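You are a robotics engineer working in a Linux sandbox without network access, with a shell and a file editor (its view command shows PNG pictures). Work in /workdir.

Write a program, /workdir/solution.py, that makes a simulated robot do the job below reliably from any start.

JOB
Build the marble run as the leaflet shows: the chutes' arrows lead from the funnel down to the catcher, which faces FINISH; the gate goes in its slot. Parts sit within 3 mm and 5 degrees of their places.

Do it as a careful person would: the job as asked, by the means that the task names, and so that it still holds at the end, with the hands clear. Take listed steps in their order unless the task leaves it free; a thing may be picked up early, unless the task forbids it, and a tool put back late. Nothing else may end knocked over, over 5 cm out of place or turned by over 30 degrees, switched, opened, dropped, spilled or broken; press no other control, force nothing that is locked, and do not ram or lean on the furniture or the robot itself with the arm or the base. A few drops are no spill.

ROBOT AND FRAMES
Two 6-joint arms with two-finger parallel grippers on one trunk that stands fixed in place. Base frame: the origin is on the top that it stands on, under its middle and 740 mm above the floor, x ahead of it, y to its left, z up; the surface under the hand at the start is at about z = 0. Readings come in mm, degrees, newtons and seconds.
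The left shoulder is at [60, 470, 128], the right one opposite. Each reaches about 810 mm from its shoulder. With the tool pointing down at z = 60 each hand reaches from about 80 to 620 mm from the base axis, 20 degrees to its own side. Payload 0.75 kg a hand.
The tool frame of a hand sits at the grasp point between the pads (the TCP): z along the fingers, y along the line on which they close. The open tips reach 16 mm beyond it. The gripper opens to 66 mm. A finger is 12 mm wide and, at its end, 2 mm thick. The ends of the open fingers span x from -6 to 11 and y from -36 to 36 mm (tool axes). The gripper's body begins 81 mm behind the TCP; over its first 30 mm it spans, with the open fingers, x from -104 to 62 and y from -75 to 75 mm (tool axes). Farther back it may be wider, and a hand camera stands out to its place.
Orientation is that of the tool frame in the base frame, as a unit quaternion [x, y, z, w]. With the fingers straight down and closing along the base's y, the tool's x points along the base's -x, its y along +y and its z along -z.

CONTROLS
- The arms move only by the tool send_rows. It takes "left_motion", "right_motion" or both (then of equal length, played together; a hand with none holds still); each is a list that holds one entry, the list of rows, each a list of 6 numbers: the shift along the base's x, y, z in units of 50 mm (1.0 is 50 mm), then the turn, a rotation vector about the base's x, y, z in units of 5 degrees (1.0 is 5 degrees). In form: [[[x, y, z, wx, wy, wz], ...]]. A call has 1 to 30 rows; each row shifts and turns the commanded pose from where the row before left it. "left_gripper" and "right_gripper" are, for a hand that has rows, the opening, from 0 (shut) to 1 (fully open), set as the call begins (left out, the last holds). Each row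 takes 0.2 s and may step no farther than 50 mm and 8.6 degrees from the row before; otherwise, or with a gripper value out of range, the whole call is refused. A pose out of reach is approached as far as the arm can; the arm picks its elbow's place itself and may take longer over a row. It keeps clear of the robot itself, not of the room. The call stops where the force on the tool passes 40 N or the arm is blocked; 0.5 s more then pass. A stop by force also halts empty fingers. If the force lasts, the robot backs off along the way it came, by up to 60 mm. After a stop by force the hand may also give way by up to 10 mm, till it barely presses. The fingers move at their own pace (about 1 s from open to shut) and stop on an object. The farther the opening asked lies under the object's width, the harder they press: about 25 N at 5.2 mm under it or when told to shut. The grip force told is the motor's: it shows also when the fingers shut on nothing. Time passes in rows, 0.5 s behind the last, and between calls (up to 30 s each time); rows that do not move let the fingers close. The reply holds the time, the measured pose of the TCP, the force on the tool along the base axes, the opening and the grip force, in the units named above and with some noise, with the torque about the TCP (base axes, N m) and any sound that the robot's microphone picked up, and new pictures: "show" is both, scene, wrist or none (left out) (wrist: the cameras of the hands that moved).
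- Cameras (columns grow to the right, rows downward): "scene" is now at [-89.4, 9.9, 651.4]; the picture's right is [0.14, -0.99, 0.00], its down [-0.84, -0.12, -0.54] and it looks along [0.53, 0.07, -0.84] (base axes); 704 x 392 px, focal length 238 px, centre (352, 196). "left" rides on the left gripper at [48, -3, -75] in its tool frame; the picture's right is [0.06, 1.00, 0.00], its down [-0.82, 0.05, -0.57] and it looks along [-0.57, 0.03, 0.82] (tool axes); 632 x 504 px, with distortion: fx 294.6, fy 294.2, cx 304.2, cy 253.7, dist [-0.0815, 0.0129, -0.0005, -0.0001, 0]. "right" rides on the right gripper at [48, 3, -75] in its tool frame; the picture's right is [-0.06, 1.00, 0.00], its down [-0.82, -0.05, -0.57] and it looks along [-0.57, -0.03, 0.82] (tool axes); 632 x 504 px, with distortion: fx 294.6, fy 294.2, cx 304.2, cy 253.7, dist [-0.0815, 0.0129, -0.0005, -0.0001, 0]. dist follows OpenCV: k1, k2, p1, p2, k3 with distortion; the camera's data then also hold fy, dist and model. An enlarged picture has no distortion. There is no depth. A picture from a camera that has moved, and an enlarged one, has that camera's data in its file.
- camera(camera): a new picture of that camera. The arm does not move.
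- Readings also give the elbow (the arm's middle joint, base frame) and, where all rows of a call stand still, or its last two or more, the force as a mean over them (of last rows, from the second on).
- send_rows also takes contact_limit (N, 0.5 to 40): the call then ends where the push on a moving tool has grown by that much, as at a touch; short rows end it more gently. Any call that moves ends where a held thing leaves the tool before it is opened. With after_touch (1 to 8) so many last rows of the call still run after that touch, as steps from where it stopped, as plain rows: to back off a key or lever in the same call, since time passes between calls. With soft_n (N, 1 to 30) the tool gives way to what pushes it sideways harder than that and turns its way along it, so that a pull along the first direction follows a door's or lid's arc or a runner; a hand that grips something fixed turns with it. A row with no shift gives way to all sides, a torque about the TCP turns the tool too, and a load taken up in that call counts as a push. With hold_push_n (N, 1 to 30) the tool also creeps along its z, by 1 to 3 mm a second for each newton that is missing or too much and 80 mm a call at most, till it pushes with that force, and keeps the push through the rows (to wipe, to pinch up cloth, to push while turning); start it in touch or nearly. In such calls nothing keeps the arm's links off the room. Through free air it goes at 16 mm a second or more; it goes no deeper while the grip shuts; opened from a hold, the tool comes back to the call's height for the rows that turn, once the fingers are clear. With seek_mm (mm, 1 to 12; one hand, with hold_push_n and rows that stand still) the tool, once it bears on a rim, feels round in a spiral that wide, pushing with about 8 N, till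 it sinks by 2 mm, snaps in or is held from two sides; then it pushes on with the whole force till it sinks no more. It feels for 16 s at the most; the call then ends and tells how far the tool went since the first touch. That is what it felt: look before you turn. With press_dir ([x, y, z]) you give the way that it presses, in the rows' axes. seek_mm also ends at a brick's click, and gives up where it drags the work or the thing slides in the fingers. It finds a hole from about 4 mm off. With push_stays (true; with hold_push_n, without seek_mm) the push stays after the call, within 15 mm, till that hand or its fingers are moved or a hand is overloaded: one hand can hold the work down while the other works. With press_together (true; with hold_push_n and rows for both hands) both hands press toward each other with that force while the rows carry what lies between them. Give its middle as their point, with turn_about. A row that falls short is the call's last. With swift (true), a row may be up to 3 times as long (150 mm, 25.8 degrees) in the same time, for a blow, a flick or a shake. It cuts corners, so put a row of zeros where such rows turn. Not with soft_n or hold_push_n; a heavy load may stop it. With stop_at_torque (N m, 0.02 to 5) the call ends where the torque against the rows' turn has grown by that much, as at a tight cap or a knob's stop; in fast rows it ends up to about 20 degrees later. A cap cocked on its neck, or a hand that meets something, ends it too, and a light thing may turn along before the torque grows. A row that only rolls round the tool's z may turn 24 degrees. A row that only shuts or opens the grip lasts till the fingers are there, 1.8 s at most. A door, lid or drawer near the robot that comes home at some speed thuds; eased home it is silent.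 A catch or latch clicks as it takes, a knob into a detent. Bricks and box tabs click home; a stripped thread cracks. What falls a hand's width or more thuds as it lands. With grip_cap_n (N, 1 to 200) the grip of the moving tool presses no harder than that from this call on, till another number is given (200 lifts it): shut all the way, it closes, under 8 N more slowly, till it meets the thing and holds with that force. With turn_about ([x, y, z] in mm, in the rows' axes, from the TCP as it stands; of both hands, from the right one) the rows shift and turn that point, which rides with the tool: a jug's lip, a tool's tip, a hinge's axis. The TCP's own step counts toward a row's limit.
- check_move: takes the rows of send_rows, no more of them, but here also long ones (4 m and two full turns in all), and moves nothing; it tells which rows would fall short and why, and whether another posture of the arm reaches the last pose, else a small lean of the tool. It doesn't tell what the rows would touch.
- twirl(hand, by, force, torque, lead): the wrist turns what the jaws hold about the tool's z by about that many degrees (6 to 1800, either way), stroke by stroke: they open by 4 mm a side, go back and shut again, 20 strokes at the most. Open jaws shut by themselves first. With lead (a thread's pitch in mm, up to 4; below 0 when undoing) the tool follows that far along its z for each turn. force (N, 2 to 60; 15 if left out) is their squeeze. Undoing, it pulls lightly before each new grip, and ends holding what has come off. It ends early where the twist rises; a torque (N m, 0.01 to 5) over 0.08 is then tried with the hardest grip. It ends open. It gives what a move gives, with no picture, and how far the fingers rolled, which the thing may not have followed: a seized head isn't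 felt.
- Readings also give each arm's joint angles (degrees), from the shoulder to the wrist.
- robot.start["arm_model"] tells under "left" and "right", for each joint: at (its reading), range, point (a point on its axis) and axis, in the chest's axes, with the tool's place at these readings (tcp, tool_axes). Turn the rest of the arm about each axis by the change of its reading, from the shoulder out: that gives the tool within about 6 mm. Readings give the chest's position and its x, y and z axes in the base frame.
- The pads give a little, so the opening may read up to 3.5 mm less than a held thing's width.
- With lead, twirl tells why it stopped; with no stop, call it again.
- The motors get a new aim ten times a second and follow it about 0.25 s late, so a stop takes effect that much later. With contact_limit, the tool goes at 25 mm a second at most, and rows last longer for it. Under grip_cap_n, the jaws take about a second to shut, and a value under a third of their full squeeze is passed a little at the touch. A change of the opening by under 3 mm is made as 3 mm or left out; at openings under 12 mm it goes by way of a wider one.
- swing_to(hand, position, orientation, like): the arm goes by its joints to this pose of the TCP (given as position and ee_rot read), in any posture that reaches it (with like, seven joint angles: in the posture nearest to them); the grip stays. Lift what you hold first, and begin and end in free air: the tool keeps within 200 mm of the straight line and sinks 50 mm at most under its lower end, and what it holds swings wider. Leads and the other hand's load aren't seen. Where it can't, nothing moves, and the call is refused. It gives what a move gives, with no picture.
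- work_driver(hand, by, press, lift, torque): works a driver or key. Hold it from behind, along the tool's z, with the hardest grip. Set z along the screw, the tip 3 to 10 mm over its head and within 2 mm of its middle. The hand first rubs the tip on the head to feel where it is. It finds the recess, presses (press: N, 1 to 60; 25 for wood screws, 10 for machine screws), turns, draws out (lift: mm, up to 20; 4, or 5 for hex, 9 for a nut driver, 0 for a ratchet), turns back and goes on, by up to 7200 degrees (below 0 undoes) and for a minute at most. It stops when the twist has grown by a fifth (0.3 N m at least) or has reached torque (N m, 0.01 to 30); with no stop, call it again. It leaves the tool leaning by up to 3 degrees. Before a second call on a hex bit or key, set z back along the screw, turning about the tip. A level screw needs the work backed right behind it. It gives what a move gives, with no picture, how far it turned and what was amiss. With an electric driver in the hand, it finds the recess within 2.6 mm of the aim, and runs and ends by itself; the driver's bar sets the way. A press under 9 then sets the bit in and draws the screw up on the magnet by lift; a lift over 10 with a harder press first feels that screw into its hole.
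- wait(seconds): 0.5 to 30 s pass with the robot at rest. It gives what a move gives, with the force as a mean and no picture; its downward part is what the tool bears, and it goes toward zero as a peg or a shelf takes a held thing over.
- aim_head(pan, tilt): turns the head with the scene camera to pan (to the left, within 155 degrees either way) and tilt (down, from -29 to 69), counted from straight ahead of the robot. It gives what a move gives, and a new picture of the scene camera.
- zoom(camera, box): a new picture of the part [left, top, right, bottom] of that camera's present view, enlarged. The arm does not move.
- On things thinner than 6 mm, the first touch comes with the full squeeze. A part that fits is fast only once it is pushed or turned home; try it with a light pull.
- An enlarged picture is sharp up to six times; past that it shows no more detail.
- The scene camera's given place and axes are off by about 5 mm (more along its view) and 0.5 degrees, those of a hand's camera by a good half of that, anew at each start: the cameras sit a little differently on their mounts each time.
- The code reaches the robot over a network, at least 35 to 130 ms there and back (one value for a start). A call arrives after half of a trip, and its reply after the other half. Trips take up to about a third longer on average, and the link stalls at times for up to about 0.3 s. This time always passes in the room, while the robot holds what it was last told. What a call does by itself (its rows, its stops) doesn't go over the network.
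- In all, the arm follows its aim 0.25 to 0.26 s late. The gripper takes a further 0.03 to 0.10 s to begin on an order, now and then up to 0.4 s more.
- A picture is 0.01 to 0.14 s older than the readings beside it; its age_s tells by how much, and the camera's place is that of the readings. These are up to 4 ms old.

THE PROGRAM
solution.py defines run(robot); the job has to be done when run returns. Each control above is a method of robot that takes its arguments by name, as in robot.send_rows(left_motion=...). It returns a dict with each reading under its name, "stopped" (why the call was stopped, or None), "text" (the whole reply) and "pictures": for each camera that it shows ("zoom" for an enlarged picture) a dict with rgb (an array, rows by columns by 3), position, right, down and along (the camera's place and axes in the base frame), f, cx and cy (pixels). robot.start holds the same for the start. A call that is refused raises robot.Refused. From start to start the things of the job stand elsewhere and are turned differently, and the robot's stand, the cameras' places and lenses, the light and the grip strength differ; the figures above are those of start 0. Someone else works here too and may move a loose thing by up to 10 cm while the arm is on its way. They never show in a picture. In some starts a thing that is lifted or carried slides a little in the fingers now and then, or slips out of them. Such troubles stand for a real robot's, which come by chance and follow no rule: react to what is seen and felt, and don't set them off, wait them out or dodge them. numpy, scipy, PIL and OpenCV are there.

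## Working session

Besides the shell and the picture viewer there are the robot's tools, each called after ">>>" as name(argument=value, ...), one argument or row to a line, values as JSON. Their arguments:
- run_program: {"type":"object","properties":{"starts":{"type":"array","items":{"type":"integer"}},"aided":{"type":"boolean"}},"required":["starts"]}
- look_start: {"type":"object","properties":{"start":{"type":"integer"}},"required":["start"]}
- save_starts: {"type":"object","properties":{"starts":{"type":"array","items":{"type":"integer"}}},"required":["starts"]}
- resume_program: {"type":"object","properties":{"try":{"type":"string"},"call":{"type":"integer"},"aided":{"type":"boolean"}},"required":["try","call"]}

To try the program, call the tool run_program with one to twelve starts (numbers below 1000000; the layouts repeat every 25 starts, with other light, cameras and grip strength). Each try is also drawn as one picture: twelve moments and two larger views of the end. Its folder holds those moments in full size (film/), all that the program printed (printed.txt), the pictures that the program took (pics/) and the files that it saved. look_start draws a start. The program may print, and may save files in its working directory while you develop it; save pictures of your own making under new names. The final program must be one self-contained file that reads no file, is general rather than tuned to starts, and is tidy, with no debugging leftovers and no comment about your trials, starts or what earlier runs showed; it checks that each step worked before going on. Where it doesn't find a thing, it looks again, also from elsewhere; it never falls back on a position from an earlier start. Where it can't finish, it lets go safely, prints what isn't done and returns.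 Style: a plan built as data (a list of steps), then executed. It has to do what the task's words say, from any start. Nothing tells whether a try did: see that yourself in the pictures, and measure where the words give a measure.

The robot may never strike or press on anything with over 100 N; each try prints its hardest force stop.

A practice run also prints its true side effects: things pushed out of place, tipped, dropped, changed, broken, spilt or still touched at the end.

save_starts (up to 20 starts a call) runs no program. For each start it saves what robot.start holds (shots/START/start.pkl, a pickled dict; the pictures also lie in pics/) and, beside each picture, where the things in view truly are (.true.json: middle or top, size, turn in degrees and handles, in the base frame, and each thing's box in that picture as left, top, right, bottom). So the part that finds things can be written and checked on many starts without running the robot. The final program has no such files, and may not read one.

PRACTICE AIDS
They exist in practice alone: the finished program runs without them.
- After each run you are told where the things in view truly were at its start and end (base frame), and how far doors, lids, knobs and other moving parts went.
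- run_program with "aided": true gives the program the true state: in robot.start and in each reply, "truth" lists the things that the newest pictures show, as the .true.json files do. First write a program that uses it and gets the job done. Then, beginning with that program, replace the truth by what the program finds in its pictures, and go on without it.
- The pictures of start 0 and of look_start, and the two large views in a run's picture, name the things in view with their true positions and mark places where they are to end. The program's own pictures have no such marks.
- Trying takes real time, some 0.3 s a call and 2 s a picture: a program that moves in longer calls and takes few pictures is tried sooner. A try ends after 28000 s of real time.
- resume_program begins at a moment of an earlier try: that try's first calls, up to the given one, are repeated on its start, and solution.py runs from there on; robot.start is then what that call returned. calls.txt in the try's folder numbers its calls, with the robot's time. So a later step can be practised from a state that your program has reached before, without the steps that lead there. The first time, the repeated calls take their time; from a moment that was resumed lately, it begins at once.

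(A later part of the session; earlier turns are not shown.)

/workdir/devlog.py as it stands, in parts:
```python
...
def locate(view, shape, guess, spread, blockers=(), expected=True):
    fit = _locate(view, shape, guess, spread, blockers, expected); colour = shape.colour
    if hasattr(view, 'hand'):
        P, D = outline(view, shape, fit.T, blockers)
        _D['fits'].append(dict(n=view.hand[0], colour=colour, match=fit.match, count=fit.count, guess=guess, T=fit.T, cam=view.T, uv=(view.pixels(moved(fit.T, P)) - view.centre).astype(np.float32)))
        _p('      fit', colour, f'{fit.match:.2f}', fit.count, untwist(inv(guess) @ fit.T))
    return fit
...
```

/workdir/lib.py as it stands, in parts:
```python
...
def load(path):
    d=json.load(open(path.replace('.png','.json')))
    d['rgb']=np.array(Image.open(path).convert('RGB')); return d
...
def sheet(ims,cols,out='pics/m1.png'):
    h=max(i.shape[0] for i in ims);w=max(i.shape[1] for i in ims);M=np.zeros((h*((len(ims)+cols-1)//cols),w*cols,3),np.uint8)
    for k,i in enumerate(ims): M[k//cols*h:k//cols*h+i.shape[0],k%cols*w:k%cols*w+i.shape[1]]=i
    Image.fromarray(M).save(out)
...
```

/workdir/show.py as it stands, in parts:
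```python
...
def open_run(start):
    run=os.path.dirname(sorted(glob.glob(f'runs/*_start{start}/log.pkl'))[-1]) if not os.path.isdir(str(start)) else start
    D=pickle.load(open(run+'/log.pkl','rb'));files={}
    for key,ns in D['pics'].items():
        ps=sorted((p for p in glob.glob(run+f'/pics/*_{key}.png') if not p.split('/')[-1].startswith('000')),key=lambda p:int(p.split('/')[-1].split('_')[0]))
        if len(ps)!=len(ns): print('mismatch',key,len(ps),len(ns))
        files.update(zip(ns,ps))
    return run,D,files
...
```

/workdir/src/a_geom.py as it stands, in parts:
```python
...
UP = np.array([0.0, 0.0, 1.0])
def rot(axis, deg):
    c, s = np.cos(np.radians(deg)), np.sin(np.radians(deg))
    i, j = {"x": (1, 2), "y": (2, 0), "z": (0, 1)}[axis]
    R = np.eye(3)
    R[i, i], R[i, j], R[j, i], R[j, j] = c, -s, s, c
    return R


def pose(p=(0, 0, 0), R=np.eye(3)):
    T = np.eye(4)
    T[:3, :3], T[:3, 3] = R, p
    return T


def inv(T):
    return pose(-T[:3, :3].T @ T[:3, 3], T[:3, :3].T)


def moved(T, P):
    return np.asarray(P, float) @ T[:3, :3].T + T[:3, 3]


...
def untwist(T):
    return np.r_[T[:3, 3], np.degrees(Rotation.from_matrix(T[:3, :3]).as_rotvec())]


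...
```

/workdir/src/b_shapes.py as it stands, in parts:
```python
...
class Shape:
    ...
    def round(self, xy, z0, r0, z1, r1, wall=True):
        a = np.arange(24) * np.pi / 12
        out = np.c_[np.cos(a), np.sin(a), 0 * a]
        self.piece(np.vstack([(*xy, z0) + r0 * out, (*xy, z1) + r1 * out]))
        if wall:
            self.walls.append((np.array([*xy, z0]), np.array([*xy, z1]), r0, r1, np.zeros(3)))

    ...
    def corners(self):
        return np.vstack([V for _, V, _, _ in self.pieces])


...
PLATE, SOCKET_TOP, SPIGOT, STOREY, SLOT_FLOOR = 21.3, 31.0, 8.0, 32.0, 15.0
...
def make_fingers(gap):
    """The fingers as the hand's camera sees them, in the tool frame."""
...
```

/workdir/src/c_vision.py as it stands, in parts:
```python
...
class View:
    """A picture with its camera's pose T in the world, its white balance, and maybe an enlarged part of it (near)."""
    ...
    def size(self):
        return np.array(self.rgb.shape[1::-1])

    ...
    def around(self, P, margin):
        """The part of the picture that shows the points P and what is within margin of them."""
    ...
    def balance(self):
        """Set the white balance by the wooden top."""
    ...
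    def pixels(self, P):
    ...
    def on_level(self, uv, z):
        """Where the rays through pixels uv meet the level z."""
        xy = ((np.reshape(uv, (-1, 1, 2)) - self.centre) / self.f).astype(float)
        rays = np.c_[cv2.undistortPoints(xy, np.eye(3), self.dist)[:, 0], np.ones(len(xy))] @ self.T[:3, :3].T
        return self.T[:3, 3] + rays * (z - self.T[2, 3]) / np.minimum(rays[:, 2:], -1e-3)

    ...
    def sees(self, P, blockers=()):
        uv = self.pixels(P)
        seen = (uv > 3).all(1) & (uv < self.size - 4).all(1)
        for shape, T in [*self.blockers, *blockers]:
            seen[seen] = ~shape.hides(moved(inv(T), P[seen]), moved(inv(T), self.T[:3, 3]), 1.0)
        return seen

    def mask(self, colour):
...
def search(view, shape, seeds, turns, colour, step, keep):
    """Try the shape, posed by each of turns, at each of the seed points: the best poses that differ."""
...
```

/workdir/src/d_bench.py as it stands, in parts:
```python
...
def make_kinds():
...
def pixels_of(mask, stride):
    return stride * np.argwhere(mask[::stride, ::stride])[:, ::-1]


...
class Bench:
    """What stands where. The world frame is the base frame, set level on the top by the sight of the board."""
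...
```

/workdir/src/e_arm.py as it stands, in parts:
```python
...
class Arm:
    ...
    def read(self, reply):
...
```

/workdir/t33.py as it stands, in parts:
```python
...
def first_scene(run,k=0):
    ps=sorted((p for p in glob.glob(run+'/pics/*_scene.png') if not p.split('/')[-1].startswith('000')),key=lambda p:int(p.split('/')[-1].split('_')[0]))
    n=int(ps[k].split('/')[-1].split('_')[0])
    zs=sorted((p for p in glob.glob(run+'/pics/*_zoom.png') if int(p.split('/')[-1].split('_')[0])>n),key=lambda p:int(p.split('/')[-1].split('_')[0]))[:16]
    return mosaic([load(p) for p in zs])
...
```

```bash
cd /workdir && cat src/c_vision.py && cat t33.py | head -20 && cat runs/029_start312/pics/008_zoom.json
```

```text
# ---------------------------------------------------------------- pictures and model fitting

HUES = {"red": (350, 17), "yellow": (42, 64), "green": (115, 160), "teal": (162, 198), "blue": (212, 248),
        "purple": (252, 295)}
WOOD = np.array([200.0, 166.0, 122.0])


def grown(mask, pixels):
    return cv2.dilate(mask.astype(np.uint8), np.ones((2 * int(pixels) + 1,) * 2, np.uint8)) > 0


def opened(mask, pixels):
    return cv2.morphologyEx(mask.astype(np.uint8), cv2.MORPH_OPEN, np.ones((pixels, pixels), np.uint8)) > 0


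def distances(mask):
    return cv2.convertScaleAbs(np.minimum(cv2.distanceTransform((~mask).astype(np.uint8), cv2.DIST_L2, 3), 64), alpha=4)


class View:
    """A picture with its camera's pose T in the world, its white balance, and maybe an enlarged part of it (near)."""

    def __init__(self, picture, gain=np.ones(3)):
        self.rgb, self.gain = np.asarray(picture["rgb"]), gain
        u, _, vt = np.linalg.svd(np.array([picture[k] for k in ("right", "down", "along")]).T)
        self.told = self.T = pose(picture["position"], u @ vt)
        self.f = np.array([picture["f"], picture.get("fy", picture["f"])])
        self.centre = np.array([picture["cx"], picture["cy"]]) - 0.5
        self.dist = np.array(picture.get("dist", np.zeros(5)), float)
        self.blockers, self.cache, self.near = [], {}, self

    @property
    def size(self):
        return np.array(self.rgb.shape[1::-1])

    @property
    def image(self):
        if "image" not in self.cache:
            self.cache["image"] = cv2.GaussianBlur(16 * np.sqrt(self.rgb.astype(np.float32) + 8), (0, 0), 0.7)
        return self.cache["image"]

    def around(self, P, margin):
        """The part of the picture that shows the points P and what is within margin of them."""
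        offsets = margin * np.array(list(itertools.product((-1, 1), repeat=3)))
        uv = self.pixels((np.reshape(P, (-1, 1, 3)) + offsets).reshape(-1, 3))
        low = np.clip(uv.min(0), 0, self.size - 16).astype(int)
        high = np.clip(uv.max(0), low + 16, self.size).astype(int)
        part = copy.copy(self)
        part.rgb, part.centre, part.cache = self.rgb[low[1]:high[1], low[0]:high[0]], self.centre - low, {}
        return part

    def balance(self):
        """Set the white balance by the wooden top."""
        rgb = self.rgb[::4, ::4].reshape(-1, 3).astype(float) + 1
        r, g, b = rgb.T
        wood = (r > 70) & (r < 250) & (g < 0.96 * r) & (g > 0.68 * r) & (b < 0.9 * g) & (b > 0.5 * g)
        if wood.mean() > 0.05:
            gain = WOOD / WOOD[1] / np.median(rgb[wood] / g[wood, None], axis=0)
            self.gain, self.cache = gain, {}

    def pixels(self, P):
        x, y, z = moved(inv(self.T), P).T
        x, y = x / np.maximum(z, 1), y / np.maximum(z, 1)
        k1, k2, p1, p2, k3 = self.dist
        r = np.minimum(x * x + y * y, 3)
        g = 1 + r * (k1 + r * (k2 + r * k3))
        uv = np.c_[x * g + 2 * p1 * x * y + p2 * (r + 2 * x * x), y * g + p1 * (r + 2 * y * y) + 2 * p2 * x * y]
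        return np.clip(uv * self.f + self.centre, -9999, 9999)

    def on_level(self, uv, z):
        """Where the rays through pixels uv meet the level z."""
        xy = ((np.reshape(uv, (-1, 1, 2)) - self.centre) / self.f).astype(float)
        rays = np.c_[cv2.undistortPoints(xy, np.eye(3), self.dist)[:, 0], np.ones(len(xy))] @ self.T[:3, :3].T
        return self.T[:3, 3] + rays * (z - self.T[2, 3]) / np.minimum(rays[:, 2:], -1e-3)

    def scale(self, p):
        """Pixels per mm at point p."""
        return self.f[0] / max(moved(inv(self.T), p)[2], 1)

    def sees(self, P, blockers=()):
        uv = self.pixels(P)
        seen = (uv > 3).all(1) & (uv < self.size - 4).all(1)
        for shape, T in [*self.blockers, *blockers]:
            seen[seen] = ~shape.hides(moved(inv(T), P[seen]), moved(inv(T), self.T[:3, 3]), 1.0)
        return seen

    def mask(self, colour):
        if "hsv" not in self.cache:
            balanced = cv2.GaussianBlur(self.rgb, (0, 0), 0.8) * self.gain.astype(np.float32)
            self.cache["hsv"] = cv2.cvtColor(balanced, cv2.COLOR_RGB2HSV, dst=balanced).transpose(2, 0, 1)
        hue, saturation, value = self.cache["hsv"]
        if colour == "white":
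            return (saturation < 0.2) & (value > 85)
        if colour == "grey":
            return (saturation < 0.45) & (value < 170) & ~self.mask("wood")
        if colour == "wood":
            return (hue > 17) & (hue < 44) & (saturation > 0.22) & (saturation < 0.66) & (value > 45)
        low, high = HUES[colour]
        least = {"red": 0.55, "yellow": 0.56, "blue": 0.5}.get(colour, 0.35)
        return ((hue - low) % 360 < (high - low) % 360) & (saturation > least) & (value > 25)

    def silhouette(self, shape, T, within=np.inf):
        """The pixels of those of the shape's pieces whose middles are within that distance of the camera."""
        inside = np.zeros(self.rgb.shape[:2], np.uint8)
        for _, corners, centre, _ in shape.pieces:
            if np.linalg.norm(moved(T, centre) - self.T[:3, 3]) < within:
                cv2.fillConvexPoly(inside, cv2.convexHull(np.rint(self.pixels(moved(T, corners))).astype(np.int32)), 1)
        return inside > 0

    def distance_to(self, colour):
        """Each pixel's distance to the colour, in quarter pixels."""
        if colour not in self.cache:
            self.cache[colour] = distances(self.mask(colour))
        return self.cache[colour]

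    def edge_distances(self):
        """For eight directions, each pixel's distance to the nearest edge that runs that way, in quarter pixels."""
        if "edges" not in self.cache:
            gx, gy = np.zeros((2, *self.rgb.shape[:2]), np.float32)
            for channel in range(3):
                image = cv2.GaussianBlur(self.image[..., channel], (0, 0), 0.7)
                dx, dy = cv2.Sobel(image, -1, 1, 0), cv2.Sobel(image, -1, 0, 1)
                stronger = dx * dx + dy * dy > gx * gx + gy * gy
                gx, gy = np.where(stronger, dx, gx), np.where(stronger, dy, gy)
            edges = cv2.Canny((4 * gx).astype(np.int16), (4 * gy).astype(np.int16), 45, 90, L2gradient=True) > 0
            way = np.arctan2(gy, gx) * 8 / np.pi
            self.cache["edges"] = np.array([distances(edges & (abs((way - k + 4) % 8 - 4) < 1.1)) for k in range(8)])
        return self.cache["edges"]

    def nearest_edges(self, uv, normals, reach):
        """Offset along the normals to the likeliest edge, and its strength."""
        s = np.arange(-reach - 1, reach + 1.25, 0.5)
        profile = 0
        for aside in (-1.5, 0, 1.5):
            at = ((uv + aside * normals[:, ::-1] * [1, -1])[:, None] + s[:, None] * normals[:, None]).astype(np.float32)
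            profile = profile + cv2.remap(self.image, at[..., 0], at[..., 1], cv2.INTER_CUBIC,
                                          borderMode=cv2.BORDER_REPLICATE) / 3
        slope, s = np.linalg.norm(profile[:, 2:] - profile[:, :-2], axis=2), s[2:-2]
        before, here, after = slope[:, :-2], slope[:, 1:-1], slope[:, 2:]
        merit = np.where((here >= before) & (here > after), np.sqrt(here) * np.exp(-(s / reach) ** 2), 0)
        best = np.arange(len(uv)), merit.argmax(1)
        bend = np.minimum(before[best] - 2 * here[best] + after[best], -1e-6)
        offset = s[best[1]] + np.clip(0.25 * (before[best] - after[best]) / bend, -0.5, 0.5)
        return offset, here[best] * (merit[best] > 0)


@dataclass
class Fit:
    T: np.ndarray
    match: float = 0.0
    count: int = 0
    information: np.ndarray = None


def outline(view, shape, T, blockers=()):
    """The edge points of a shape at pose T that the camera sees, with their directions, in the shape's frame."""
    P, D = shape.visible_edges(moved(inv(T), view.T[:3, 3]))
    seen = view.sees(moved(T, P), blockers)
    return P[seen], D[seen]


def linearised(view, T, P, D):
    """Pixels and edge normals of the points, and how the pixels change with a small move of the shape."""
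    uv = view.pixels(moved(T, P))
    along = view.pixels(moved(T, P + 0.2 * D)) - uv
    normals = along[:, ::-1] * [-1, 1] / (np.linalg.norm(along, axis=1, keepdims=True) + 1e-9)
    steps = [view.pixels(moved(T, P + 0.01 * e)) for e in np.eye(3)]
    steps += [view.pixels(moved(T, P + np.radians(0.01) * np.cross(e, P))) for e in np.eye(3)]
    return uv, normals, (np.stack(steps, 2) - uv[..., None]) / 0.01


def refine(view, shape, T, guess, spread, blockers=(), reaches=(4, 3, 2, 2)):
    """Pull the shape's edges onto the picture's; the pose is held to guess within spread."""
    prior = 1 / np.square(spread)
    for turn, reach in enumerate(reaches):
        if turn % 2 == 0:
            P, D = outline(view, shape, T, blockers)
        if len(P) < 12:
            return Fit(T)
        uv, normals, J = linearised(view, T, P, D)
        J = np.einsum("nij,ni->nj", J, normals)
        offset, strength = view.nearest_edges(uv, normals, reach)
        away, step = untwist(inv(guess) @ T), np.zeros(6)
        for tolerance in np.geomspace(0.7 * reach, 0.8, 5):
            weight = 0.5 * np.clip((strength - 1.5) / 5, 0, 1) / (1 + ((offset - J @ step) / tolerance) ** 2) ** 2
            information = (J.T * weight) @ J
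            step = np.linalg.solve(information + np.diag(prior), (J.T * weight) @ offset - prior * away)
        T = T @ twist(step)
    matched = np.clip(strength - 1.5, 0, 1) * np.exp(-((offset - J @ step) / 1.1) ** 4)
    return Fit(T, matched.mean(), len(P), information)


def sparse_outline(view, T, P, D, count):
    """Some of the outline's points: them, their pixels, their edge directions (0 to 7) and their pixels' motion."""
    chosen = np.linspace(0, len(P) - 1, min(len(P), count)).astype(int)
    uv, normals, J = linearised(view, T, P[chosen], D[chosen])
    return P[chosen], uv, np.round(np.arctan2(normals[:, 1], normals[:, 0]) * 8 / np.pi).astype(int) % 8, J


def merits(view, uv, ways, tolerance, colour):
    """How near each of several outlines runs to edges of the right direction and to the colour."""
    u, v = np.clip(np.rint(uv), 0, view.size - 1).astype(int).transpose(2, 0, 1)
    merit = np.maximum(1 - view.edge_distances()[ways, v, u] / (4 * tolerance), 0)
    if colour:
        merit = (merit + 0.4) / 1.4 * np.maximum(1 - view.distance_to(colour)[v, u] / (8 * tolerance + 16), 0.1)
    return np.where(((uv >= 0) & (uv < view.size)).all(2), merit, 0.3).mean(1)


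def likeliest(view, shape, T, spread, blockers, keep=3, tries=1500):
    """Of many poses within spread of T, those whose outline lies best on edges."""
    P, D = outline(view, shape, T, blockers)
    if len(P) < 12:
        return []
    _, uv, ways, J = sparse_outline(view, T, P, D, 140)
    J, spread, rng = J.reshape(-1, 6).T, np.array(spread, float), np.random.default_rng(0)
    tolerance = np.clip(0.35 * np.sqrt(np.mean(np.square(J.T * spread)) * 6), 2.5, 16)
    X = np.vstack([np.zeros(6), rng.normal(size=(tries, 6)) * spread])
    for shrink in (0.4, 0.2, 0.1, 0.05, None):
        merit = merits(view, uv + (X @ J).reshape(len(X), -1, 2), ways, tolerance, shape.colour)
        order, best = np.argsort(0.002 * np.square(X / spread).sum(1) - merit)[:200], []
        while len(order) and len(best) < (8 if shrink else keep):
            best.append(order[0])
            order = order[np.sqrt(np.square((X[order] - X[order[0]]) @ J).mean(1)) > 0.5 * tolerance]
        if shrink:
            X = np.vstack([X[best], np.repeat(X[best], 70, 0) + rng.normal(size=(70 * len(best), 6)) * spread * shrink])
            tolerance = max(0.65 * tolerance, 2.5)
    return [T @ twist(X[k]) for k in best]


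def colour_test(view, shape, guess, blockers, expected):
    """A function that tells, from 0 to 1, how well the shape's colour fills its silhouette at a pose and ends there.

    White is all about, so it counts for less; what is not expected near guess needs more of its colour.
    """
    middle = moved(guess, shape.corners().mean(0))
    distance, scale, mask = np.linalg.norm(middle - view.T[:3, 3]), view.scale(middle), view.mask(shape.colour)
    covered = alike = np.zeros(mask.shape, bool)
    for other, T in [*view.blockers, *blockers]:
        covered = covered | view.silhouette(other, T, distance)
        if other.colour in (shape.colour, None):
            alike = alike | view.silhouette(other, T)
    covered, alike = grown(covered, 1), grown(alike, 2)
    enough, fine = (0.2, 0.0 if expected else 0.6) if shape.colour == "white" else (0.6, 1.5)

    def test(T):
        silhouette = view.silhouette(shape, T)
        inside = silhouette & ~covered
        band = grown(silhouette, 4 * scale + 2) & ~grown(silhouette, 0.3 * scale + 1) & ~covered & ~alike
        fill, spill = ((mask & area).sum() / (area.sum() + 1) for area in (inside, band))
        return min(fill / enough * (3 if expected else 1), 1) * max(1 - fine * spill, 0)

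    return test


def locate(view, shape, guess, spread, blockers=(), expected=True):
    """The best fit of a shape that lies within about spread (in its own frame) of guess."""
    starts = [guess] + likeliest(view, shape, guess, spread, blockers)
    fits = [refine(view, shape, T, guess, spread, blockers) for T in starts]
    if shape.colour:
        test = colour_test(view, shape, guess, blockers, expected)
        for fit in fits:
            fit.match *= test(fit.T) * (fit.count >= 25)
    most = max(max(fit.count for fit in fits), 1)
    return max(fits, key=lambda fit: fit.match * (fit.count / most) ** 0.5)


def search(view, shape, seeds, turns, colour, step, keep):
    """Try the shape, posed by each of turns, at each of the seed points: the best poses that differ."""
    seeds = np.unique(np.c_[np.round(seeds[:, :2] / step) * step, seeds[:, 2]], axis=0)
    if not len(seeds):
        return []
    width = 0.2 * np.linalg.norm(seeds.mean(0) - view.T[:3, 3])
    cells, found = np.floor((seeds - seeds.min(0)) / [width, width, 1]), []
    hull = np.vstack([moved(turn, shape.corners()) for turn in turns])
    hull = hull[ConvexHull(hull).vertices]
    radius = np.linalg.norm(hull, axis=1).max()
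    for cell in np.unique(cells, axis=0):
        here = seeds[(cells == cell).all(1)]
        middle = here.mean(0)
        local = view.around(middle + hull, abs(here - middle).max() + 10)
        for turn in turns:
            T = shifted(turn, middle)
            P, _, ways, _ = sparse_outline(local, T, *shape.visible_edges(moved(inv(T), view.T[:3, 3])), 90)
            uv = local.pixels((moved(turn, P) + here[:, None]).reshape(-1, 3)).reshape(len(here), -1, 2)
            merit = merits(local, uv, ways, max(1.3 * step * view.scale(middle), 3), colour)
            for _ in range(keep if len(turns) == 1 else 1):
                best = here[merit.argmax()]
                found.append((merit.max(), shifted(turn, best)))
                merit[np.linalg.norm(here - best, axis=1) < radius] = 0
    poses = []
    for merit, T in sorted(found, key=lambda f: -f[0]):
        if len(poses) < keep and merit > 0.25 and all(np.linalg.norm(difference(T, other)) > 16 for other in poses):
            poses.append(T)
    return poses
import sys
from lib import *
from show import open_run
def first_scene(run,k=0):
    ps=sorted((p for p in glob.glob(run+'/pics/*_scene.png') if not p.split('/')[-1].startswith('000')),key=lambda p:int(p.split('/')[-1].split('_')[0]))
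    n=int(ps[k].split('/')[-1].split('_')[0])
    zs=sorted((p for p in glob.glob(run+'/pics/*_zoom.png') if int(p.split('/')[-1].split('_')[0])>n),key=lambda p:int(p.split('/')[-1].split('_')[0]))[:16]
    return mosaic([load(p) for p in zs])
if __name__=='__main__':
    v=first_scene('runs/022_start129');b=Bench(make_kinds());b.find_board(v);b.find_surroundings(v)
    true=pose((573-89-7,-63+2,0),rot('z',-1))
    im=draw(v,[(b.leaflet_shape,b.leaflet),(b.leaflet_shape,true)],1,box=(900,200,1900,900))
    Image.fromarray(im).save('pics/m1.png')
    f=locate(v,b.leaflet_shape,true,(6,6,2,.3,1,2));print(f.match,untwist(f.T))
    f=locate(v,b.leaflet_shape,b.leaflet,(6,6,2,.3,1,2));print(f.match,untwist(f.T))
{"position": [-91.6, -0.1, 648.4], "right": [-0.0008, -1.0, 0.0], "down": [-0.8664, 0.0007, -0.4994], "along": [0.4994, -0.0004, -0.8664], "f": 1044.8, "cx": 1408.0, "cy": 784.0, "age_s": 0.108}
```

```bash
cd /workdir && cat > t50.py <<'E'
import sys,time
from lib import *
from t33 import first_scene
np.set_printoptions(precision=1,suppress=True,linewidth=200)
run=sys.argv[1]
for k in map(int,sys.argv[2:]):
    v=first_scene(run,k);b=Bench(make_kinds());view=v
    grey = cv2.erode(view.mask("grey").astype(np.uint8), np.ones((61, 61), np.uint8))
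    seeds = view.on_level(pixels_of(grey, 6), PLATE) - PLATE * UP
    seeds = seeds[(seeds[:, 0] > 100) & (seeds[:, 0] < 560) & (abs(seeds[:, 1]) < 350)]
    turns = [pose(R=rot("z", yaw)) for yaw in range(0, 360, 6)]
    shape=b.board_shape
    gs=search(view, shape, seeds, turns, "grey", 8, 5)
    print(k,'seeds',len(seeds),'gain',view.gain*100)
    for T in gs:
        f=locate(view.around(moved(T, shape.corners()), 35), shape, T, (6, 6, 5, 0.5, 0.5, 3))
        print('  ',untwist(T),'->',untwist(f.T),round(f.match,2),f.count)
    Image.fromarray(v.rgb[300:1100,900:2100]).save(f'pics/m{k+1}.png')
E
python3 t50.py runs/029_start312 0 1 2
```

```text
0 seeds 0 gain [108.1 100.   90.9]
1 seeds 0 gain [108.9 100.   90.5]
2 seeds 93 gain [106.9 100.   91.7]
   [344. -64.  -0.   0.   0.   0.] -> [339.1 -68.4   0.5   0.4  -0.1  -0.4] 0.97 772
   [ 352.  -64.   -0.   -0.   -0. -120.] -> [ 351.4  -61.8    0.2    0.2    0.3 -120.4] 0.68 772
   [352. -72.  -0.   0.   0. 120.] -> [351.3 -75.5   0.1   0.1  -0.3 119.6] 0.67 772
   [ 360.  -56.   -0.   -0.   -0. -108.] -> [ 357.4  -58.    -1.2    0.4    0.1 -115.4] 0.43 772
   [352. -72.  -0.   0.   0. -18.] -> [354.3 -78.2   1.2   0.1  -0.3 -15.1] 0.37 771
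```

```bash
cd /workdir && cat > t51.py <<'E'
from lib import *
from t33 import first_scene
v=first_scene('runs/029_start312',0)
sl=np.s_[450:1050,1100:2000]
m=v.mask('grey')
hue,sat,val=v.cache['hsv']
print(np.percentile(hue[800:860,1500:1600],[5,50,95]),np.percentile(sat[800:860,1500:1600],[5,50,95]),np.percentile(val[800:860,1500:1600],[5,50,95]))
Image.fromarray(np.hstack([v.rgb[sl],np.dstack([m[sl]*255]*3).astype(np.uint8)])).resize((1350,450)).save('pics/m1.png')
E
python3 t51.py
```

```text
[27.64 32.17 36.66] [0.2  0.25 0.59] [ 55.14  82.17 198.95]
```

View /workdir/pics/m1.png

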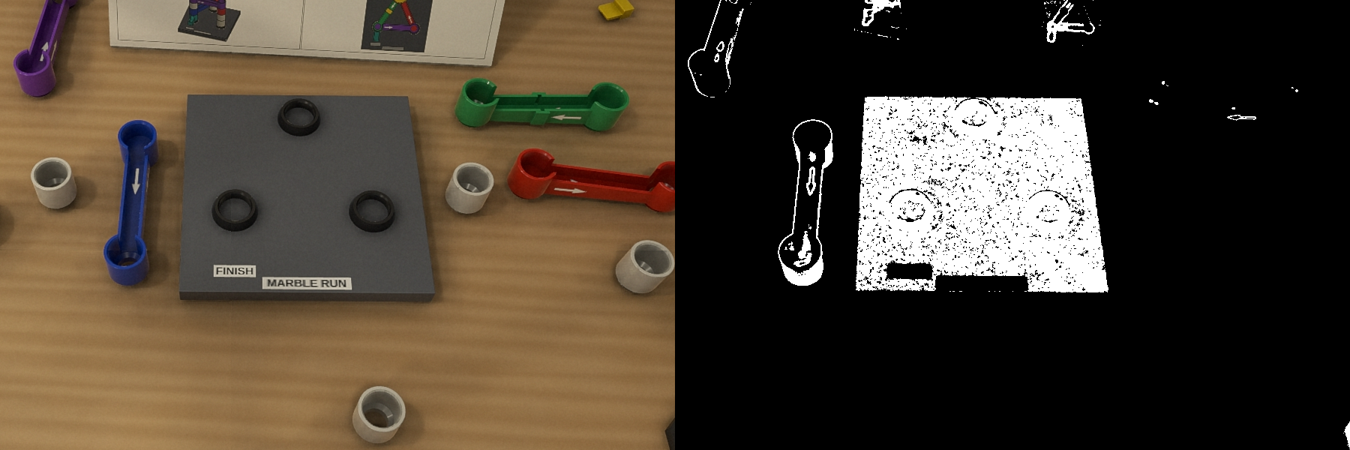

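```bash
cd /workdir && cat lib.py | head -40 && ls -d runs/*/pics | wc -l && ls shots | wc -l && df -h . | tail -1 && cat > t52.py <<'E'
import sys
from lib import *
np.set_printoptions(precision=2,suppress=True,linewidth=200)
for run in sorted(glob.glob('runs/02[2-9]*')):
    ps=sorted((p for p in glob.glob(run+'/pics/*_scene.png') if not p.split('/')[-1].startswith('000')),key=lambda p:int(p.split('/')[-1].split('_')[0]))
    if not ps: continue
    v=View(load(ps[0])) if not isinstance(load(ps[0]),View) else load(ps[0])
    v.balance()
    n=int(run.split('start')[1])%25
    t=json.load(open(glob.glob(f'shots/{n}/*scene*.true.json')[0] if glob.glob(f'shots/{n}/*scene*.true.json') else glob.glob(f'shots/{n}/pics/*scene*.true.json')[0]))
    things=t if isinstance(t,list) else t.get('things')
    b=[x for x in things if 'board' in x['name']][0]
    c=np.array(b['middle'][:2])
    g=np.array(list(itertools.product(range(-5,45,5),range(-35,36,5))))
    def col(P):
        u,w=np.rint(v.pixels(P)).astype(int).T;return v.rgb[w,u].astype(float)
    bd=col(np.c_[g+c,np.full(len(g),15)]).mean(0)
    g2=np.array(list(itertools.product(range(-250,-130,8),range(-200,200,8))))
    wd=np.median(col(np.c_[g2+c,np.zeros(len(g2))]),0)
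    print(run[5:],'board',bd/bd[1],round(bd[1]),'wood',wd/wd[1],round(wd[1]),'ratio',(wd/wd[1]/(bd/bd[1]))[[0,2]],'gain',v.gain[[0,2]],'board after',(bd/bd[1]*v.gain)[[0,2]])
E
python3 t52.py | tail -70
```

```text
import json,pickle,glob
from PIL import Image
for f in ('a_geom','b_shapes','c_vision','d_bench','e_arm','f_plan','g_build'): exec(open(f'/workdir/src/{f}.py').read())
np.set_printoptions(precision=2,suppress=True,linewidth=200)
def load(path):
    d=json.load(open(path.replace('.png','.json')))
    d['rgb']=np.array(Image.open(path).convert('RGB')); return d
def draw(v,items,k=1,box=None,blockers=(),gamma=1):
    im=cv2.resize((255*(v.rgb/255.)**gamma).astype(np.uint8),None,fx=k,fy=k,interpolation=cv2.INTER_CUBIC).copy()
    for sh,T in items:
        P,D=outline(v,sh,T,blockers)
        if len(P)<1: continue
        uv,n,_=linearised(v,T,P,D);off,m=v.nearest_edges(uv,n,2)
        for p,g in zip(uv,(abs(off)<1.1)&(m>2)): cv2.circle(im,tuple(int(x) for x in np.round((p+.5)*k-.5)),1,(0,255,255) if g else (255,0,255),-1)
    if box is not None: im=im[max(0,int(box[1]*k)):int(box[3]*k),max(0,int(box[0]*k)):int(box[2]*k)]
    return im
def crop(v,sh,T,size=400,**kw):
    uv=v.pixels(moved(T,sh.corners()));c=(uv.min(0)+uv.max(0))/2;h=(uv.max(0)-uv.min(0)).max()/2*1.1+4;k=size/2/h
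    im=draw(v,[(sh,T)],k,**kw);return cv2.getRectSubPix(im,(size,size),tuple(c*k))
def sheet(ims,cols,out='pics/m1.png'):
    h=max(i.shape[0] for i in ims);w=max(i.shape[1] for i in ims);M=np.zeros((h*((len(ims)+cols-1)//cols),w*cols,3),np.uint8)
    for k,i in enumerate(ims): M[k//cols*h:k//cols*h+i.shape[0],k%cols*w:k%cols*w+i.shape[1]]=i
    Image.fromarray(M).save(out)
def toolpose(r,h): return pose(r[h+'_position'],Rotation.from_quat(r[h+'_ee_rot']).as_matrix())
def mosaic(tiles):
    v=View(tiles[0]);v.rgb=np.vstack([np.hstack([t['rgb'] for t in tiles[4*j:4*j+4]]) for j in range(4)]);v.balance();return v
77
25
/dev/vda        252G  5.9G   76G   8% /Traceback (most recent call last):
  File "/workdir/t52.py", line 13, in <module>
    c=np.array(b['middle'][:2])
               ~^^^^^^^^^^
KeyError: 'middle'
```

```bash
cd /workdir && f=$(ls shots/12/pics/*scene*.true.json shots/12/*scene*.true.json 2>/dev/null | head -1) && python3 -c "
import json;t=json.load(open('$f'));t=t if isinstance(t,list) else t.get('things');print([x for x in t if 'board' in x['name']])"
```

```text
[{'name': 'marble run board', 'centre': [335.0, -70.0, 16.0], 'size': [230.0, 230.0, 31.0], 'yaw': -90.0, 'tilt': 0, 'foot_top_z': [0.0, 31.0], 'box': [329, 151, 408, 218]}]
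```

```bash
cd /workdir && sed -i "s/b\['middle'\]/b['centre']/" t52.py && python3 t52.py | cut -c1-150 | tail -70
```

```text
022_start129 board [1.   1.   1.07] 104 wood [1.25 1.   0.72] 152 ratio [1.24 0.67] gain [0.97 1.01] board after [0.98 1.08]
022_start138 board [0.95 1.   1.06] 85 wood [1.18 1.   0.72] 142 ratio [1.25 0.68] gain [1.01 1.02] board after [0.96 1.08]
022_start139 board [0.96 1.   1.08] 110 wood [1.2  1.   0.75] 163 ratio [1.24 0.69] gain [1.01 0.99] board after [0.97 1.07]
022_start143 board [0.94 1.   1.08] 89 wood [1.17 1.   0.74] 140 ratio [1.25 0.68] gain [1.03 1.  ] board after [0.96 1.09]
023_start127 board [0.97 1.   1.04] 107 wood [1.2  1.   0.73] 162 ratio [1.24 0.7 ] gain [1.   1.03] board after [0.97 1.07]
023_start130 board [0.95 1.   1.08] 96 wood [1.18 1.   0.71] 146 ratio [1.25 0.66] gain [1.02 1.01] board after [0.97 1.09]
023_start131 board [0.93 1.   1.09] 94 wood [1.15 1.   0.74] 144 ratio [1.24 0.67] gain [1.04 0.99] board after [0.96 1.08]
023_start133 board [0.89 1.   1.1 ] 112 wood [1.11 1.   0.75] 168 ratio [1.25 0.68] gain [1.08 0.97] board after [0.96 1.07]
023_start134 board [0.97 1.   1.02] 120 wood [1.2  1.   0.71] 177 ratio [1.24 0.69] gain [1.01 1.03] board after [0.98 1.06]Traceback (most recent call last):
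  File "/workdir/t52.py", line 12, in <module>
    b=[x for x in things if 'board' in x['name']][0]
      ~~~~~~~~~~~~~~~~~~~~~~~~~~~~~~~~~~~~~~~~~~~^^^
IndexError: list index out of range
```

```bash
cd /workdir && python3 - <<'E'
s=open('t52.py').read()
a=s.index("    t=json.load");b=s.index("    g=np.array")
s=s[:a]+"""    things=[x for f in glob.glob(f'shots/{n}/**/*.true.json',recursive=True) for x in (lambda t:t if isinstance(t,list) else t.get('things'))(json.load(open(f))) if 'run board' in x['name']]
    if not things: print(run,'no truth');continue
    c=np.array(things[0]['centre'][:2])
"""+s[b:]
s=s.replace("print(run[5:],'board',bd/bd[1],round(bd[1]),'wood',wd/wd[1],round(wd[1]),'ratio',(wd/wd[1]/(bd/bd[1]))[[0,2]],'gain',v.gain[[0,2]],'board after',(bd/bd[1]*v.gain)[[0,2]])","print(run[14:],(bd/bd[1])[[0,2]],round(bd[1]),'wood',(wd/wd[1])[[0,2]],round(wd[1]),'after',(bd/bd[1]*v.gain)[[0,2]])")
open('t52.py','w').write(s)
E
python3 t52.py | cut -c1-150 | tail -42
```

```text
143 [0.94 1.08] 89 wood [1.17 0.74] 140 after [0.96 1.09]
127 [0.97 1.04] 107 wood [1.2  0.73] 162 after [0.97 1.07]
130 [0.95 1.08] 96 wood [1.18 0.71] 146 after [0.97 1.09]
131 [0.93 1.09] 94 wood [1.15 0.74] 144 after [0.96 1.08]
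133 [0.89 1.1 ] 112 wood [1.11 0.75] 168 after [0.96 1.07]
134 [0.97 1.02] 120 wood [1.2  0.71] 177 after [0.98 1.06]
runs/023_start140 no truth
154 [0.94 1.1 ] 102 wood [1.17 0.74] 153 after [0.96 1.08]
163 [0.93 1.11] 88 wood [1.16 0.75] 131 after [0.96 1.08]
131 [0.93 1.09] 94 wood [1.15 0.74] 144 after [0.96 1.09]
135 [0.96 1.05] 84 wood [1.2  0.71] 123 after [0.96 1.09]
136 [0.99 1.02] 94 wood [1.23 0.67] 141 after [0.98 1.05]
137 [0.94 1.09] 133 wood [1.18 0.76] 193 after [0.96 1.07]
runs/024_start140 no truth
141 [0.98 1.1 ] 103 wood [1.22 0.75] 156 after [0.97 1.07]
142 [0.99 1.06] 110 wood [1.22 0.72] 169 after [0.97 1.07]
163 [0.93 1.11] 88 wood [1.16 0.75] 131 after [0.96 1.08]
runs/025_start132 no truth
144 [0.96 1.07] 95 wood [1.19 0.72] 144 after [0.96 1.09]
145 [0.97 1.05] 100 wood [1.2  0.71] 148 after [0.97 1.08]
146 [0.92 1.16] 106 wood [1.15 0.77] 159 after [0.96 1.09]
147 [0.93 1.09] 102 wood [1.16 0.72] 153 after [0.96 1.08]
148 [0.99 1.03] 105 wood [1.22 0.7 ] 158 after [0.98 1.06]
149 [1.01 1.  ] 96 wood [1.23 0.68] 145 after [1.   1.01]
150 [0.98 1.08] 128 wood [1.21 0.74] 179 after [0.97 1.08]
runs/027_start132 no truth
149 [1.01 1.  ] 96 wood [1.23 0.68] 145 after [1.   1.01]
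151 [0.99 1.04] 73 wood [1.25 0.68] 110 after [0.97 1.07]
153 [1. 1.] 108 wood [1.24 0.68] 171 after [0.99 1.05]
155 [0.95 1.1 ] 102 wood [1.18 0.73] 150 after [0.96 1.08]
156 [0.91 1.12] 102 wood [1.13 0.76] 156 after [0.96 1.07]
runs/027_start157 no truth
158 [0.94 1.08] 96 wood [1.17 0.73] 147 after [0.96 1.09]
202 [1.   1.04] 115 wood [1.23 0.73] 165 after [0.98 1.05]
205 [0.99 0.98] 91 wood [1.24 0.65] 136 after [1.02 0.95]
208 [0.93 1.18] 84 wood [1.16 0.8 ] 133 after [0.95 1.09]
210 [0.96 1.08] 116 wood [1.19 0.75] 170 after [0.97 1.07]
runs/028_start215 no truth
219 [0.97 1.1 ] 98 wood [1.21 0.73] 146 after [0.97 1.09]
302 [0.96 1.02] 100 wood [1.19 0.7 ] 145 after [0.97 1.08]
309 [0.98 1.02] 122 wood [1.21 0.71] 180 after [0.98 1.05]
312 [1.02 0.96] 89 wood [1.27 0.64] 132 after [1.11 0.87]
```

>>> save_starts(
  starts=[1000,1001,1002,1003,1004,1005,1006,1007,1008,1009,1010,1011,1012,1013,1014,1015,1016,1017,1018,1019],
)

```text
shots/1000: start.pkl, pics/000_scene.true.json, pics/000_right.true.json, pics/000_left.true.json
shots/1001: start.pkl, pics/000_scene.true.json, pics/000_right.true.json, pics/000_left.true.json
shots/1002: start.pkl, pics/000_scene.true.json, pics/000_right.true.json, pics/000_left.true.json
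shots/1003: start.pkl, pics/000_scene.true.json, pics/000_right.true.json, pics/000_left.true.json
shots/1004: start.pkl, pics/000_scene.true.json, pics/000_right.true.json, pics/000_left.true.json
shots/1005: start.pkl, pics/000_scene.true.json, pics/000_right.true.json, pics/000_left.true.json
shots/1006: start.pkl, pics/000_scene.true.json, pics/000_right.true.json, pics/000_left.true.json
shots/1007: start.pkl, pics/000_scene.true.json, pics/000_right.true.json, pics/000_left.true.json
shots/1008: start.pkl, pics/000_scene.true.json, pics/000_right.true.json, pics/000_left.true.json
shots/1009: start.pkl, pics/000_scene.true.json, pics/000_right.true.json, pics/000_left.true.json
shots/1010: start.pkl, pics/000_scene.true.json, pics/000_right.true.json, pics/000_left.true.json
shots/1011: start.pkl, pics/000_scene.true.json, pics/000_right.true.json, pics/000_left.true.json
shots/1012: start.pkl, pics/000_scene.true.json, pics/000_right.true.json, pics/000_left.true.json
shots/1013: start.pkl, pics/000_scene.true.json, pics/000_right.true.json, pics/000_left.true.json
shots/1014: start.pkl, pics/000_scene.true.json, pics/000_right.true.json, pics/000_left.true.json
shots/1015: start.pkl, pics/000_scene.true.json, pics/000_right.true.json, pics/000_left.true.json
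shots/1016: start.pkl, pics/000_scene.true.json, pics/000_right.true.json, pics/000_left.true.json
shots/1017: start.pkl, pics/000_scene.true.json, pics/000_right.true.json, pics/000_left.true.json
shots/1018: start.pkl, pics/000_scene.true.json, pics/000_right.true.json, pics/000_left.true.json
shots/1019: start.pkl, pics/000_scene.true.json, pics/000_right.true.json, pics/000_left.true.json
```

>>> save_starts(
  starts=[1020,1021,1022,1023,1024,1025,1026,1027,1028,1029,1030,1031,1032,1033,1034,1035,1036,1037,1038,1039],
)

```text
shots/1020: start.pkl, pics/000_scene.true.json, pics/000_right.true.json, pics/000_left.true.json
shots/1021: start.pkl, pics/000_scene.true.json, pics/000_right.true.json, pics/000_left.true.json
shots/1022: start.pkl, pics/000_scene.true.json, pics/000_right.true.json, pics/000_left.true.json
shots/1023: start.pkl, pics/000_scene.true.json, pics/000_right.true.json, pics/000_left.true.json
shots/1024: start.pkl, pics/000_scene.true.json, pics/000_right.true.json, pics/000_left.true.json
shots/1025: start.pkl, pics/000_scene.true.json, pics/000_right.true.json, pics/000_left.true.json
shots/1026: start.pkl, pics/000_scene.true.json, pics/000_right.true.json, pics/000_left.true.json
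shots/1027: start.pkl, pics/000_scene.true.json, pics/000_right.true.json, pics/000_left.true.json
shots/1028: start.pkl, pics/000_scene.true.json, pics/000_right.true.json, pics/000_left.true.json
shots/1029: start.pkl, pics/000_scene.true.json, pics/000_right.true.json, pics/000_left.true.json
shots/1030: start.pkl, pics/000_scene.true.json, pics/000_right.true.json, pics/000_left.true.json
shots/1031: start.pkl, pics/000_scene.true.json, pics/000_right.true.json, pics/000_left.true.json
shots/1032: start.pkl, pics/000_scene.true.json, pics/000_right.true.json, pics/000_left.true.json
shots/1033: start.pkl, pics/000_scene.true.json, pics/000_right.true.json, pics/000_left.true.json
shots/1034: start.pkl, pics/000_scene.true.json, pics/000_right.true.json, pics/000_left.true.json
shots/1035: start.pkl, pics/000_scene.true.json, pics/000_right.true.json, pics/000_left.true.json
shots/1036: start.pkl, pics/000_scene.true.json, pics/000_right.true.json, pics/000_left.true.json
shots/1037: start.pkl, pics/000_scene.true.json, pics/000_right.true.json, pics/000_left.true.json
shots/1038: start.pkl, pics/000_scene.true.json, pics/000_right.true.json, pics/000_left.true.json
shots/1039: start.pkl, pics/000_scene.true.json, pics/000_right.true.json, pics/000_left.true.json
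```

>>> save_starts(
  starts=[1040,1041,1042,1043,1044,1045,1046,1047,1048,1049,1050,1051,1052,1053,1054,1055,1056,1057,1058,1059],
)

```text
shots/1040: start.pkl, pics/000_scene.true.json, pics/000_right.true.json, pics/000_left.true.json
shots/1041: start.pkl, pics/000_scene.true.json, pics/000_right.true.json, pics/000_left.true.json
shots/1042: start.pkl, pics/000_scene.true.json, pics/000_right.true.json, pics/000_left.true.json
shots/1043: start.pkl, pics/000_scene.true.json, pics/000_right.true.json, pics/000_left.true.json
shots/1044: start.pkl, pics/000_scene.true.json, pics/000_right.true.json, pics/000_left.true.json
shots/1045: start.pkl, pics/000_scene.true.json, pics/000_right.true.json, pics/000_left.true.json
shots/1046: start.pkl, pics/000_scene.true.json, pics/000_right.true.json, pics/000_left.true.json
shots/1047: start.pkl, pics/000_scene.true.json, pics/000_right.true.json, pics/000_left.true.json
shots/1048: start.pkl, pics/000_scene.true.json, pics/000_right.true.json, pics/000_left.true.json
shots/1049: start.pkl, pics/000_scene.true.json, pics/000_right.true.json, pics/000_left.true.json
shots/1050: start.pkl, pics/000_scene.true.json, pics/000_right.true.json, pics/000_left.true.json
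shots/1051: start.pkl, pics/000_scene.true.json, pics/000_right.true.json, pics/000_left.true.json
shots/1052: start.pkl, pics/000_scene.true.json, pics/000_right.true.json, pics/000_left.true.json
shots/1053: start.pkl, pics/000_scene.true.json, pics/000_right.true.json, pics/000_left.true.json
shots/1054: start.pkl, pics/000_scene.true.json, pics/000_right.true.json, pics/000_left.true.json
shots/1055: start.pkl, pics/000_scene.true.json, pics/000_right.true.json, pics/000_left.true.json
shots/1056: start.pkl, pics/000_scene.true.json, pics/000_right.true.json, pics/000_left.true.json
shots/1057: start.pkl, pics/000_scene.true.json, pics/000_right.true.json, pics/000_left.true.json
shots/1058: start.pkl, pics/000_scene.true.json, pics/000_right.true.json, pics/000_left.true.json
shots/1059: start.pkl, pics/000_scene.true.json, pics/000_right.true.json, pics/000_left.true.json
```

```bash
cd /workdir && cat > t53.py <<'E'
from lib import *
# warmth histograms of scene pictures and hand pictures
rows=[];ims=[]
def tints_of(v):
    rgb=v.rgb[::4,::4].reshape(-1,3)+1.0
    t=(rgb/rgb[:,1:2])[(rgb[:,0]>50)&(rgb[:,0]<250)]
    return t
for d in sorted(glob.glob('shots/*'),key=lambda s:int(s[6:])):
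    S=pickle.load(open(d+'/start.pkl','rb'))
    v=View(S['pictures']['scene'])
    P=np.array([(x,y,0) for x in range(20,120,6) for y in range(-300,300,6) if abs(y)>60],float)
    u,w=np.rint(v.pixels(P)).astype(int).T;ok=(w<v.size[1])&(w>0);wd=np.median(v.rgb[w[ok],u[ok]].astype(float),0)
    rows.append((int(d[6:]),*(wd/wd[1])[[0,2]],wd[1]))
R=np.array(rows);print(len(R));print('r/g',np.percentile(R[:,1],[0,5,25,50,75,95,100]),'b/g',np.percentile(R[:,2],[0,5,25,50,75,95,100]),'val',np.percentile(R[:,3],[0,5,25,50,75,95,100]))
pick=[R[np.argsort(k)[:2],0] for k in (R[:,2]-R[:,1],R[:,1]-R[:,2],R[:,3],-R[:,3])]
print(pick)
for n in np.ravel(pick):
    S=pickle.load(open(f'shots/{int(n)}/start.pkl','rb'))
    ims.append(np.hstack([cv2.resize(S['pictures'][k]['rgb'],(int(180*S['pictures'][k]['rgb'].shape[1]/S['pictures'][k]['rgb'].shape[0]),180),interpolation=cv2.INTER_AREA) for k in ('scene','left','right')]))
sheet(ims,2)
E
python3 t53.py
```

```text
85
r/g [1.07 1.12 1.17 1.19 1.21 1.26 1.29] b/g [0.67 0.69 0.72 0.73 0.75 0.79 0.81] val [117.  126.8 145.  154.  167.  185.  201. ]
[array([1006.,    2.]), array([  12., 1001.]), array([  13., 1038.]), array([1055., 1051.])]
```

View /workdir/pics/m1.png

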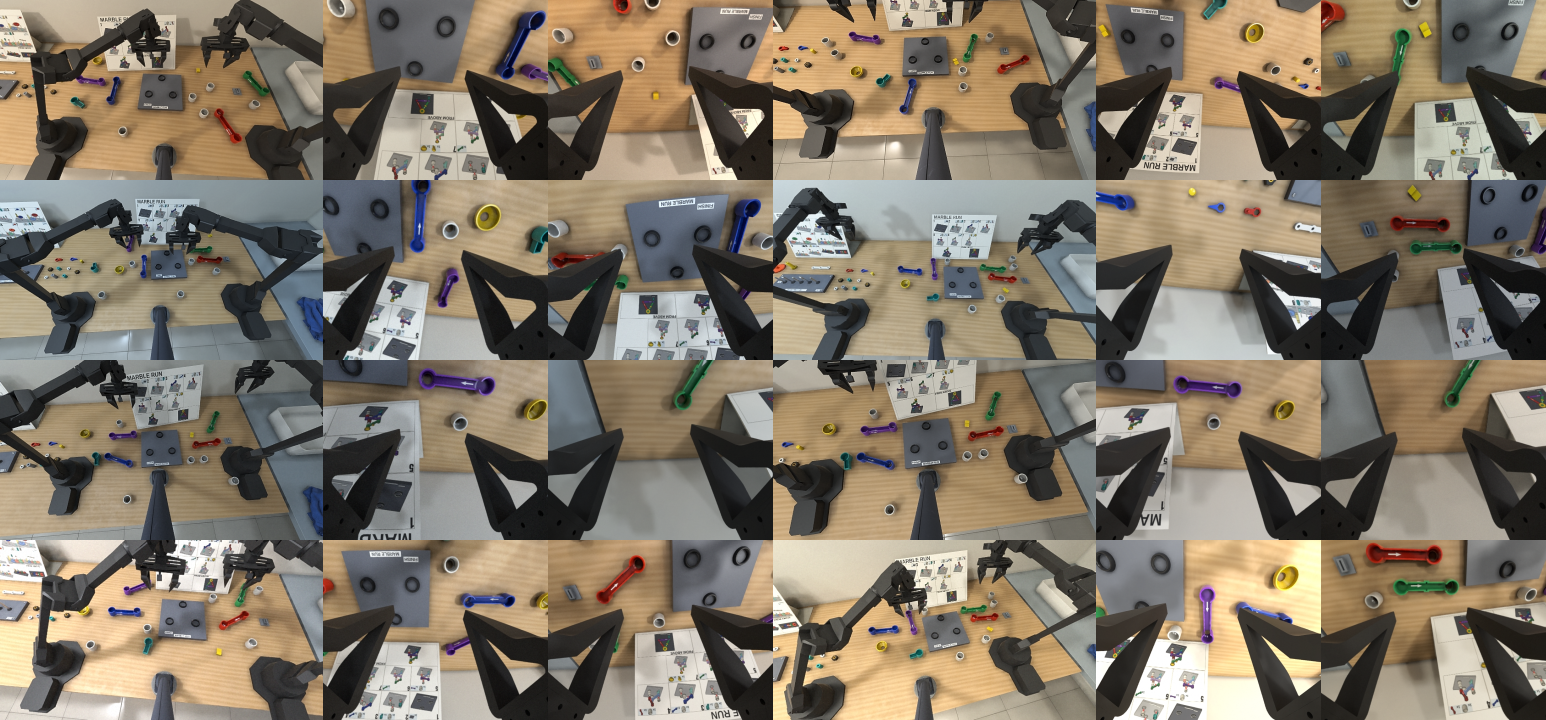

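```bash
cd /workdir && cat > t54.py <<'E'
from lib import *
from show import open_run
for run in sorted(glob.glob('runs/02[57]*')):
    if not glob.glob(run+'/log.pkl'): continue
    run,D,files=open_run(run)
    n0=D['states'][0]['n'];out={}
    for f in D['fits']:
        if f['n']<n0 and f['colour'] is None and f['match']>0.7 and abs(f['T'][2,3])<40:
            v=View(load(files[f['n']]));v.T=f['cam']
            P=moved(f['T'],list(itertools.product(range(-90,91,10),range(-90,91,10),[PLATE])))
            P=P[v.sees(P,[(make_fingers(66),v.T@inv(D['states'][0]['arms'][0]['lens']))])]
            u,w=np.rint(v.pixels(P)).astype(int).T
            out.setdefault(files[f['n']].split('_')[-1][0],[]).append(np.median(v.rgb[w,u],0))
    for k,a in zip('lr',D['states'][0]['arms']):
        o=np.array(out[k]);t=o/o[:,1:2]*a['gain']
        print(run[14:],k,o[:,1].astype(int),t.mean(0)[[0,2]],t.std(0)[[0,2]])
E
python3 t54.py
```

```text
132 l [78 87 85 84 85 85 85 79 91] [0.95 1.09] [0.01 0.01]
132 r [117 115 142  98 110  99 104] [0.96 1.05] [0. 0.]
144 l [90 90 95 76 92 96 90] [0.97 1.09] [0.   0.01]
144 r [124 134 137 116 112  98 108] [0.98 1.04] [0.01 0.01]
145 l [74 78 81 74 85 85 78] [0.96 1.09] [0.01 0.01]
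145 r [ 89  89 119  99  86 103  86  87] [0.99 1.03] [0.01 0.01]
146 l [88 88 88 79 93 91 88 93] [0.96 1.09] [0.   0.01]
146 r [104 128 113 104 101  94  99] [0.97 1.05] [0.   0.01]
147 l [ 95 108  99 110 104  97 108] [0.98 1.06] [0. 0.]
147 r [117 131 134 117 120 106  97] [0.98 1.02] [0.   0.01]
148 l [ 89 100  84  94  96  82  95] [0.96 1.09] [0.   0.01]
148 r [ 98 125 138 102  83  83 106] [0.98 1.02] [0.01 0.01]
149 l [ 99 104 102 107  94 108  96] [0.98 1.08] [0.   0.01]
149 r [ 99 123 123 104 105  78  96] [0.99 1.03] [0.   0.01]
150 l [ 91  98 110  98  94  99  98  98  98] [0.96 1.09] [0. 0.]
150 r [ 90 111 114 102  84  92  90] [0.99 1.01] [0.01 0.01]
132 l [79 87 84 84 85 85 85 79 90] [0.95 1.09] [0.   0.01]
132 r [117 115 142  97 110 100 103] [0.97 1.05] [0. 0.]
149 l [ 99 104 102 107  95 109  97] [0.97 1.08] [0.01 0.01]
149 r [100 124 123 104 106  78  96] [0.99 1.03] [0.   0.01]
151 l [ 77  96  90  94  96  81 100] [0.96 1.09] [0.01 0.01]
151 r [ 97 107 114  75  97  76  77] [0.98 1.04] [0.   0.01]
153 l [100 115 118 103 123 127 118] [0.98 1.06] [0.   0.01]
153 r [118 118 118 138 146 146 146 125 125 125 125 103 103 103 106] [0.99 1.01] [0.   0.01]
155 l [88 75 93 85 81 89 91 91 91] [0.97 1.09] [0.01 0.01]
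155 r [106 135 117 107  97  97 104] [0.98 1.03] [0.01 0.01]
156 l [ 96 112 103  99  93 111 104] [0.97 1.08] [0.01 0.01]
156 r [113 136 132 119  98 104 110] [0.99 1.02] [0.01 0.01]
157 l [72 84 79 66 79 85 85 75] [0.96 1.1 ] [0.01 0.  ]
157 r [ 98 111 121 124 113  93 109] [0.98 1.04] [0.01 0.01]
158 l [ 82  91  79  85  84 115  93] [0.96 1.08] [0.   0.01]
158 r [ 88 121 119  87  83  81  90] [0.98 1.04] [0.   0.01]
```

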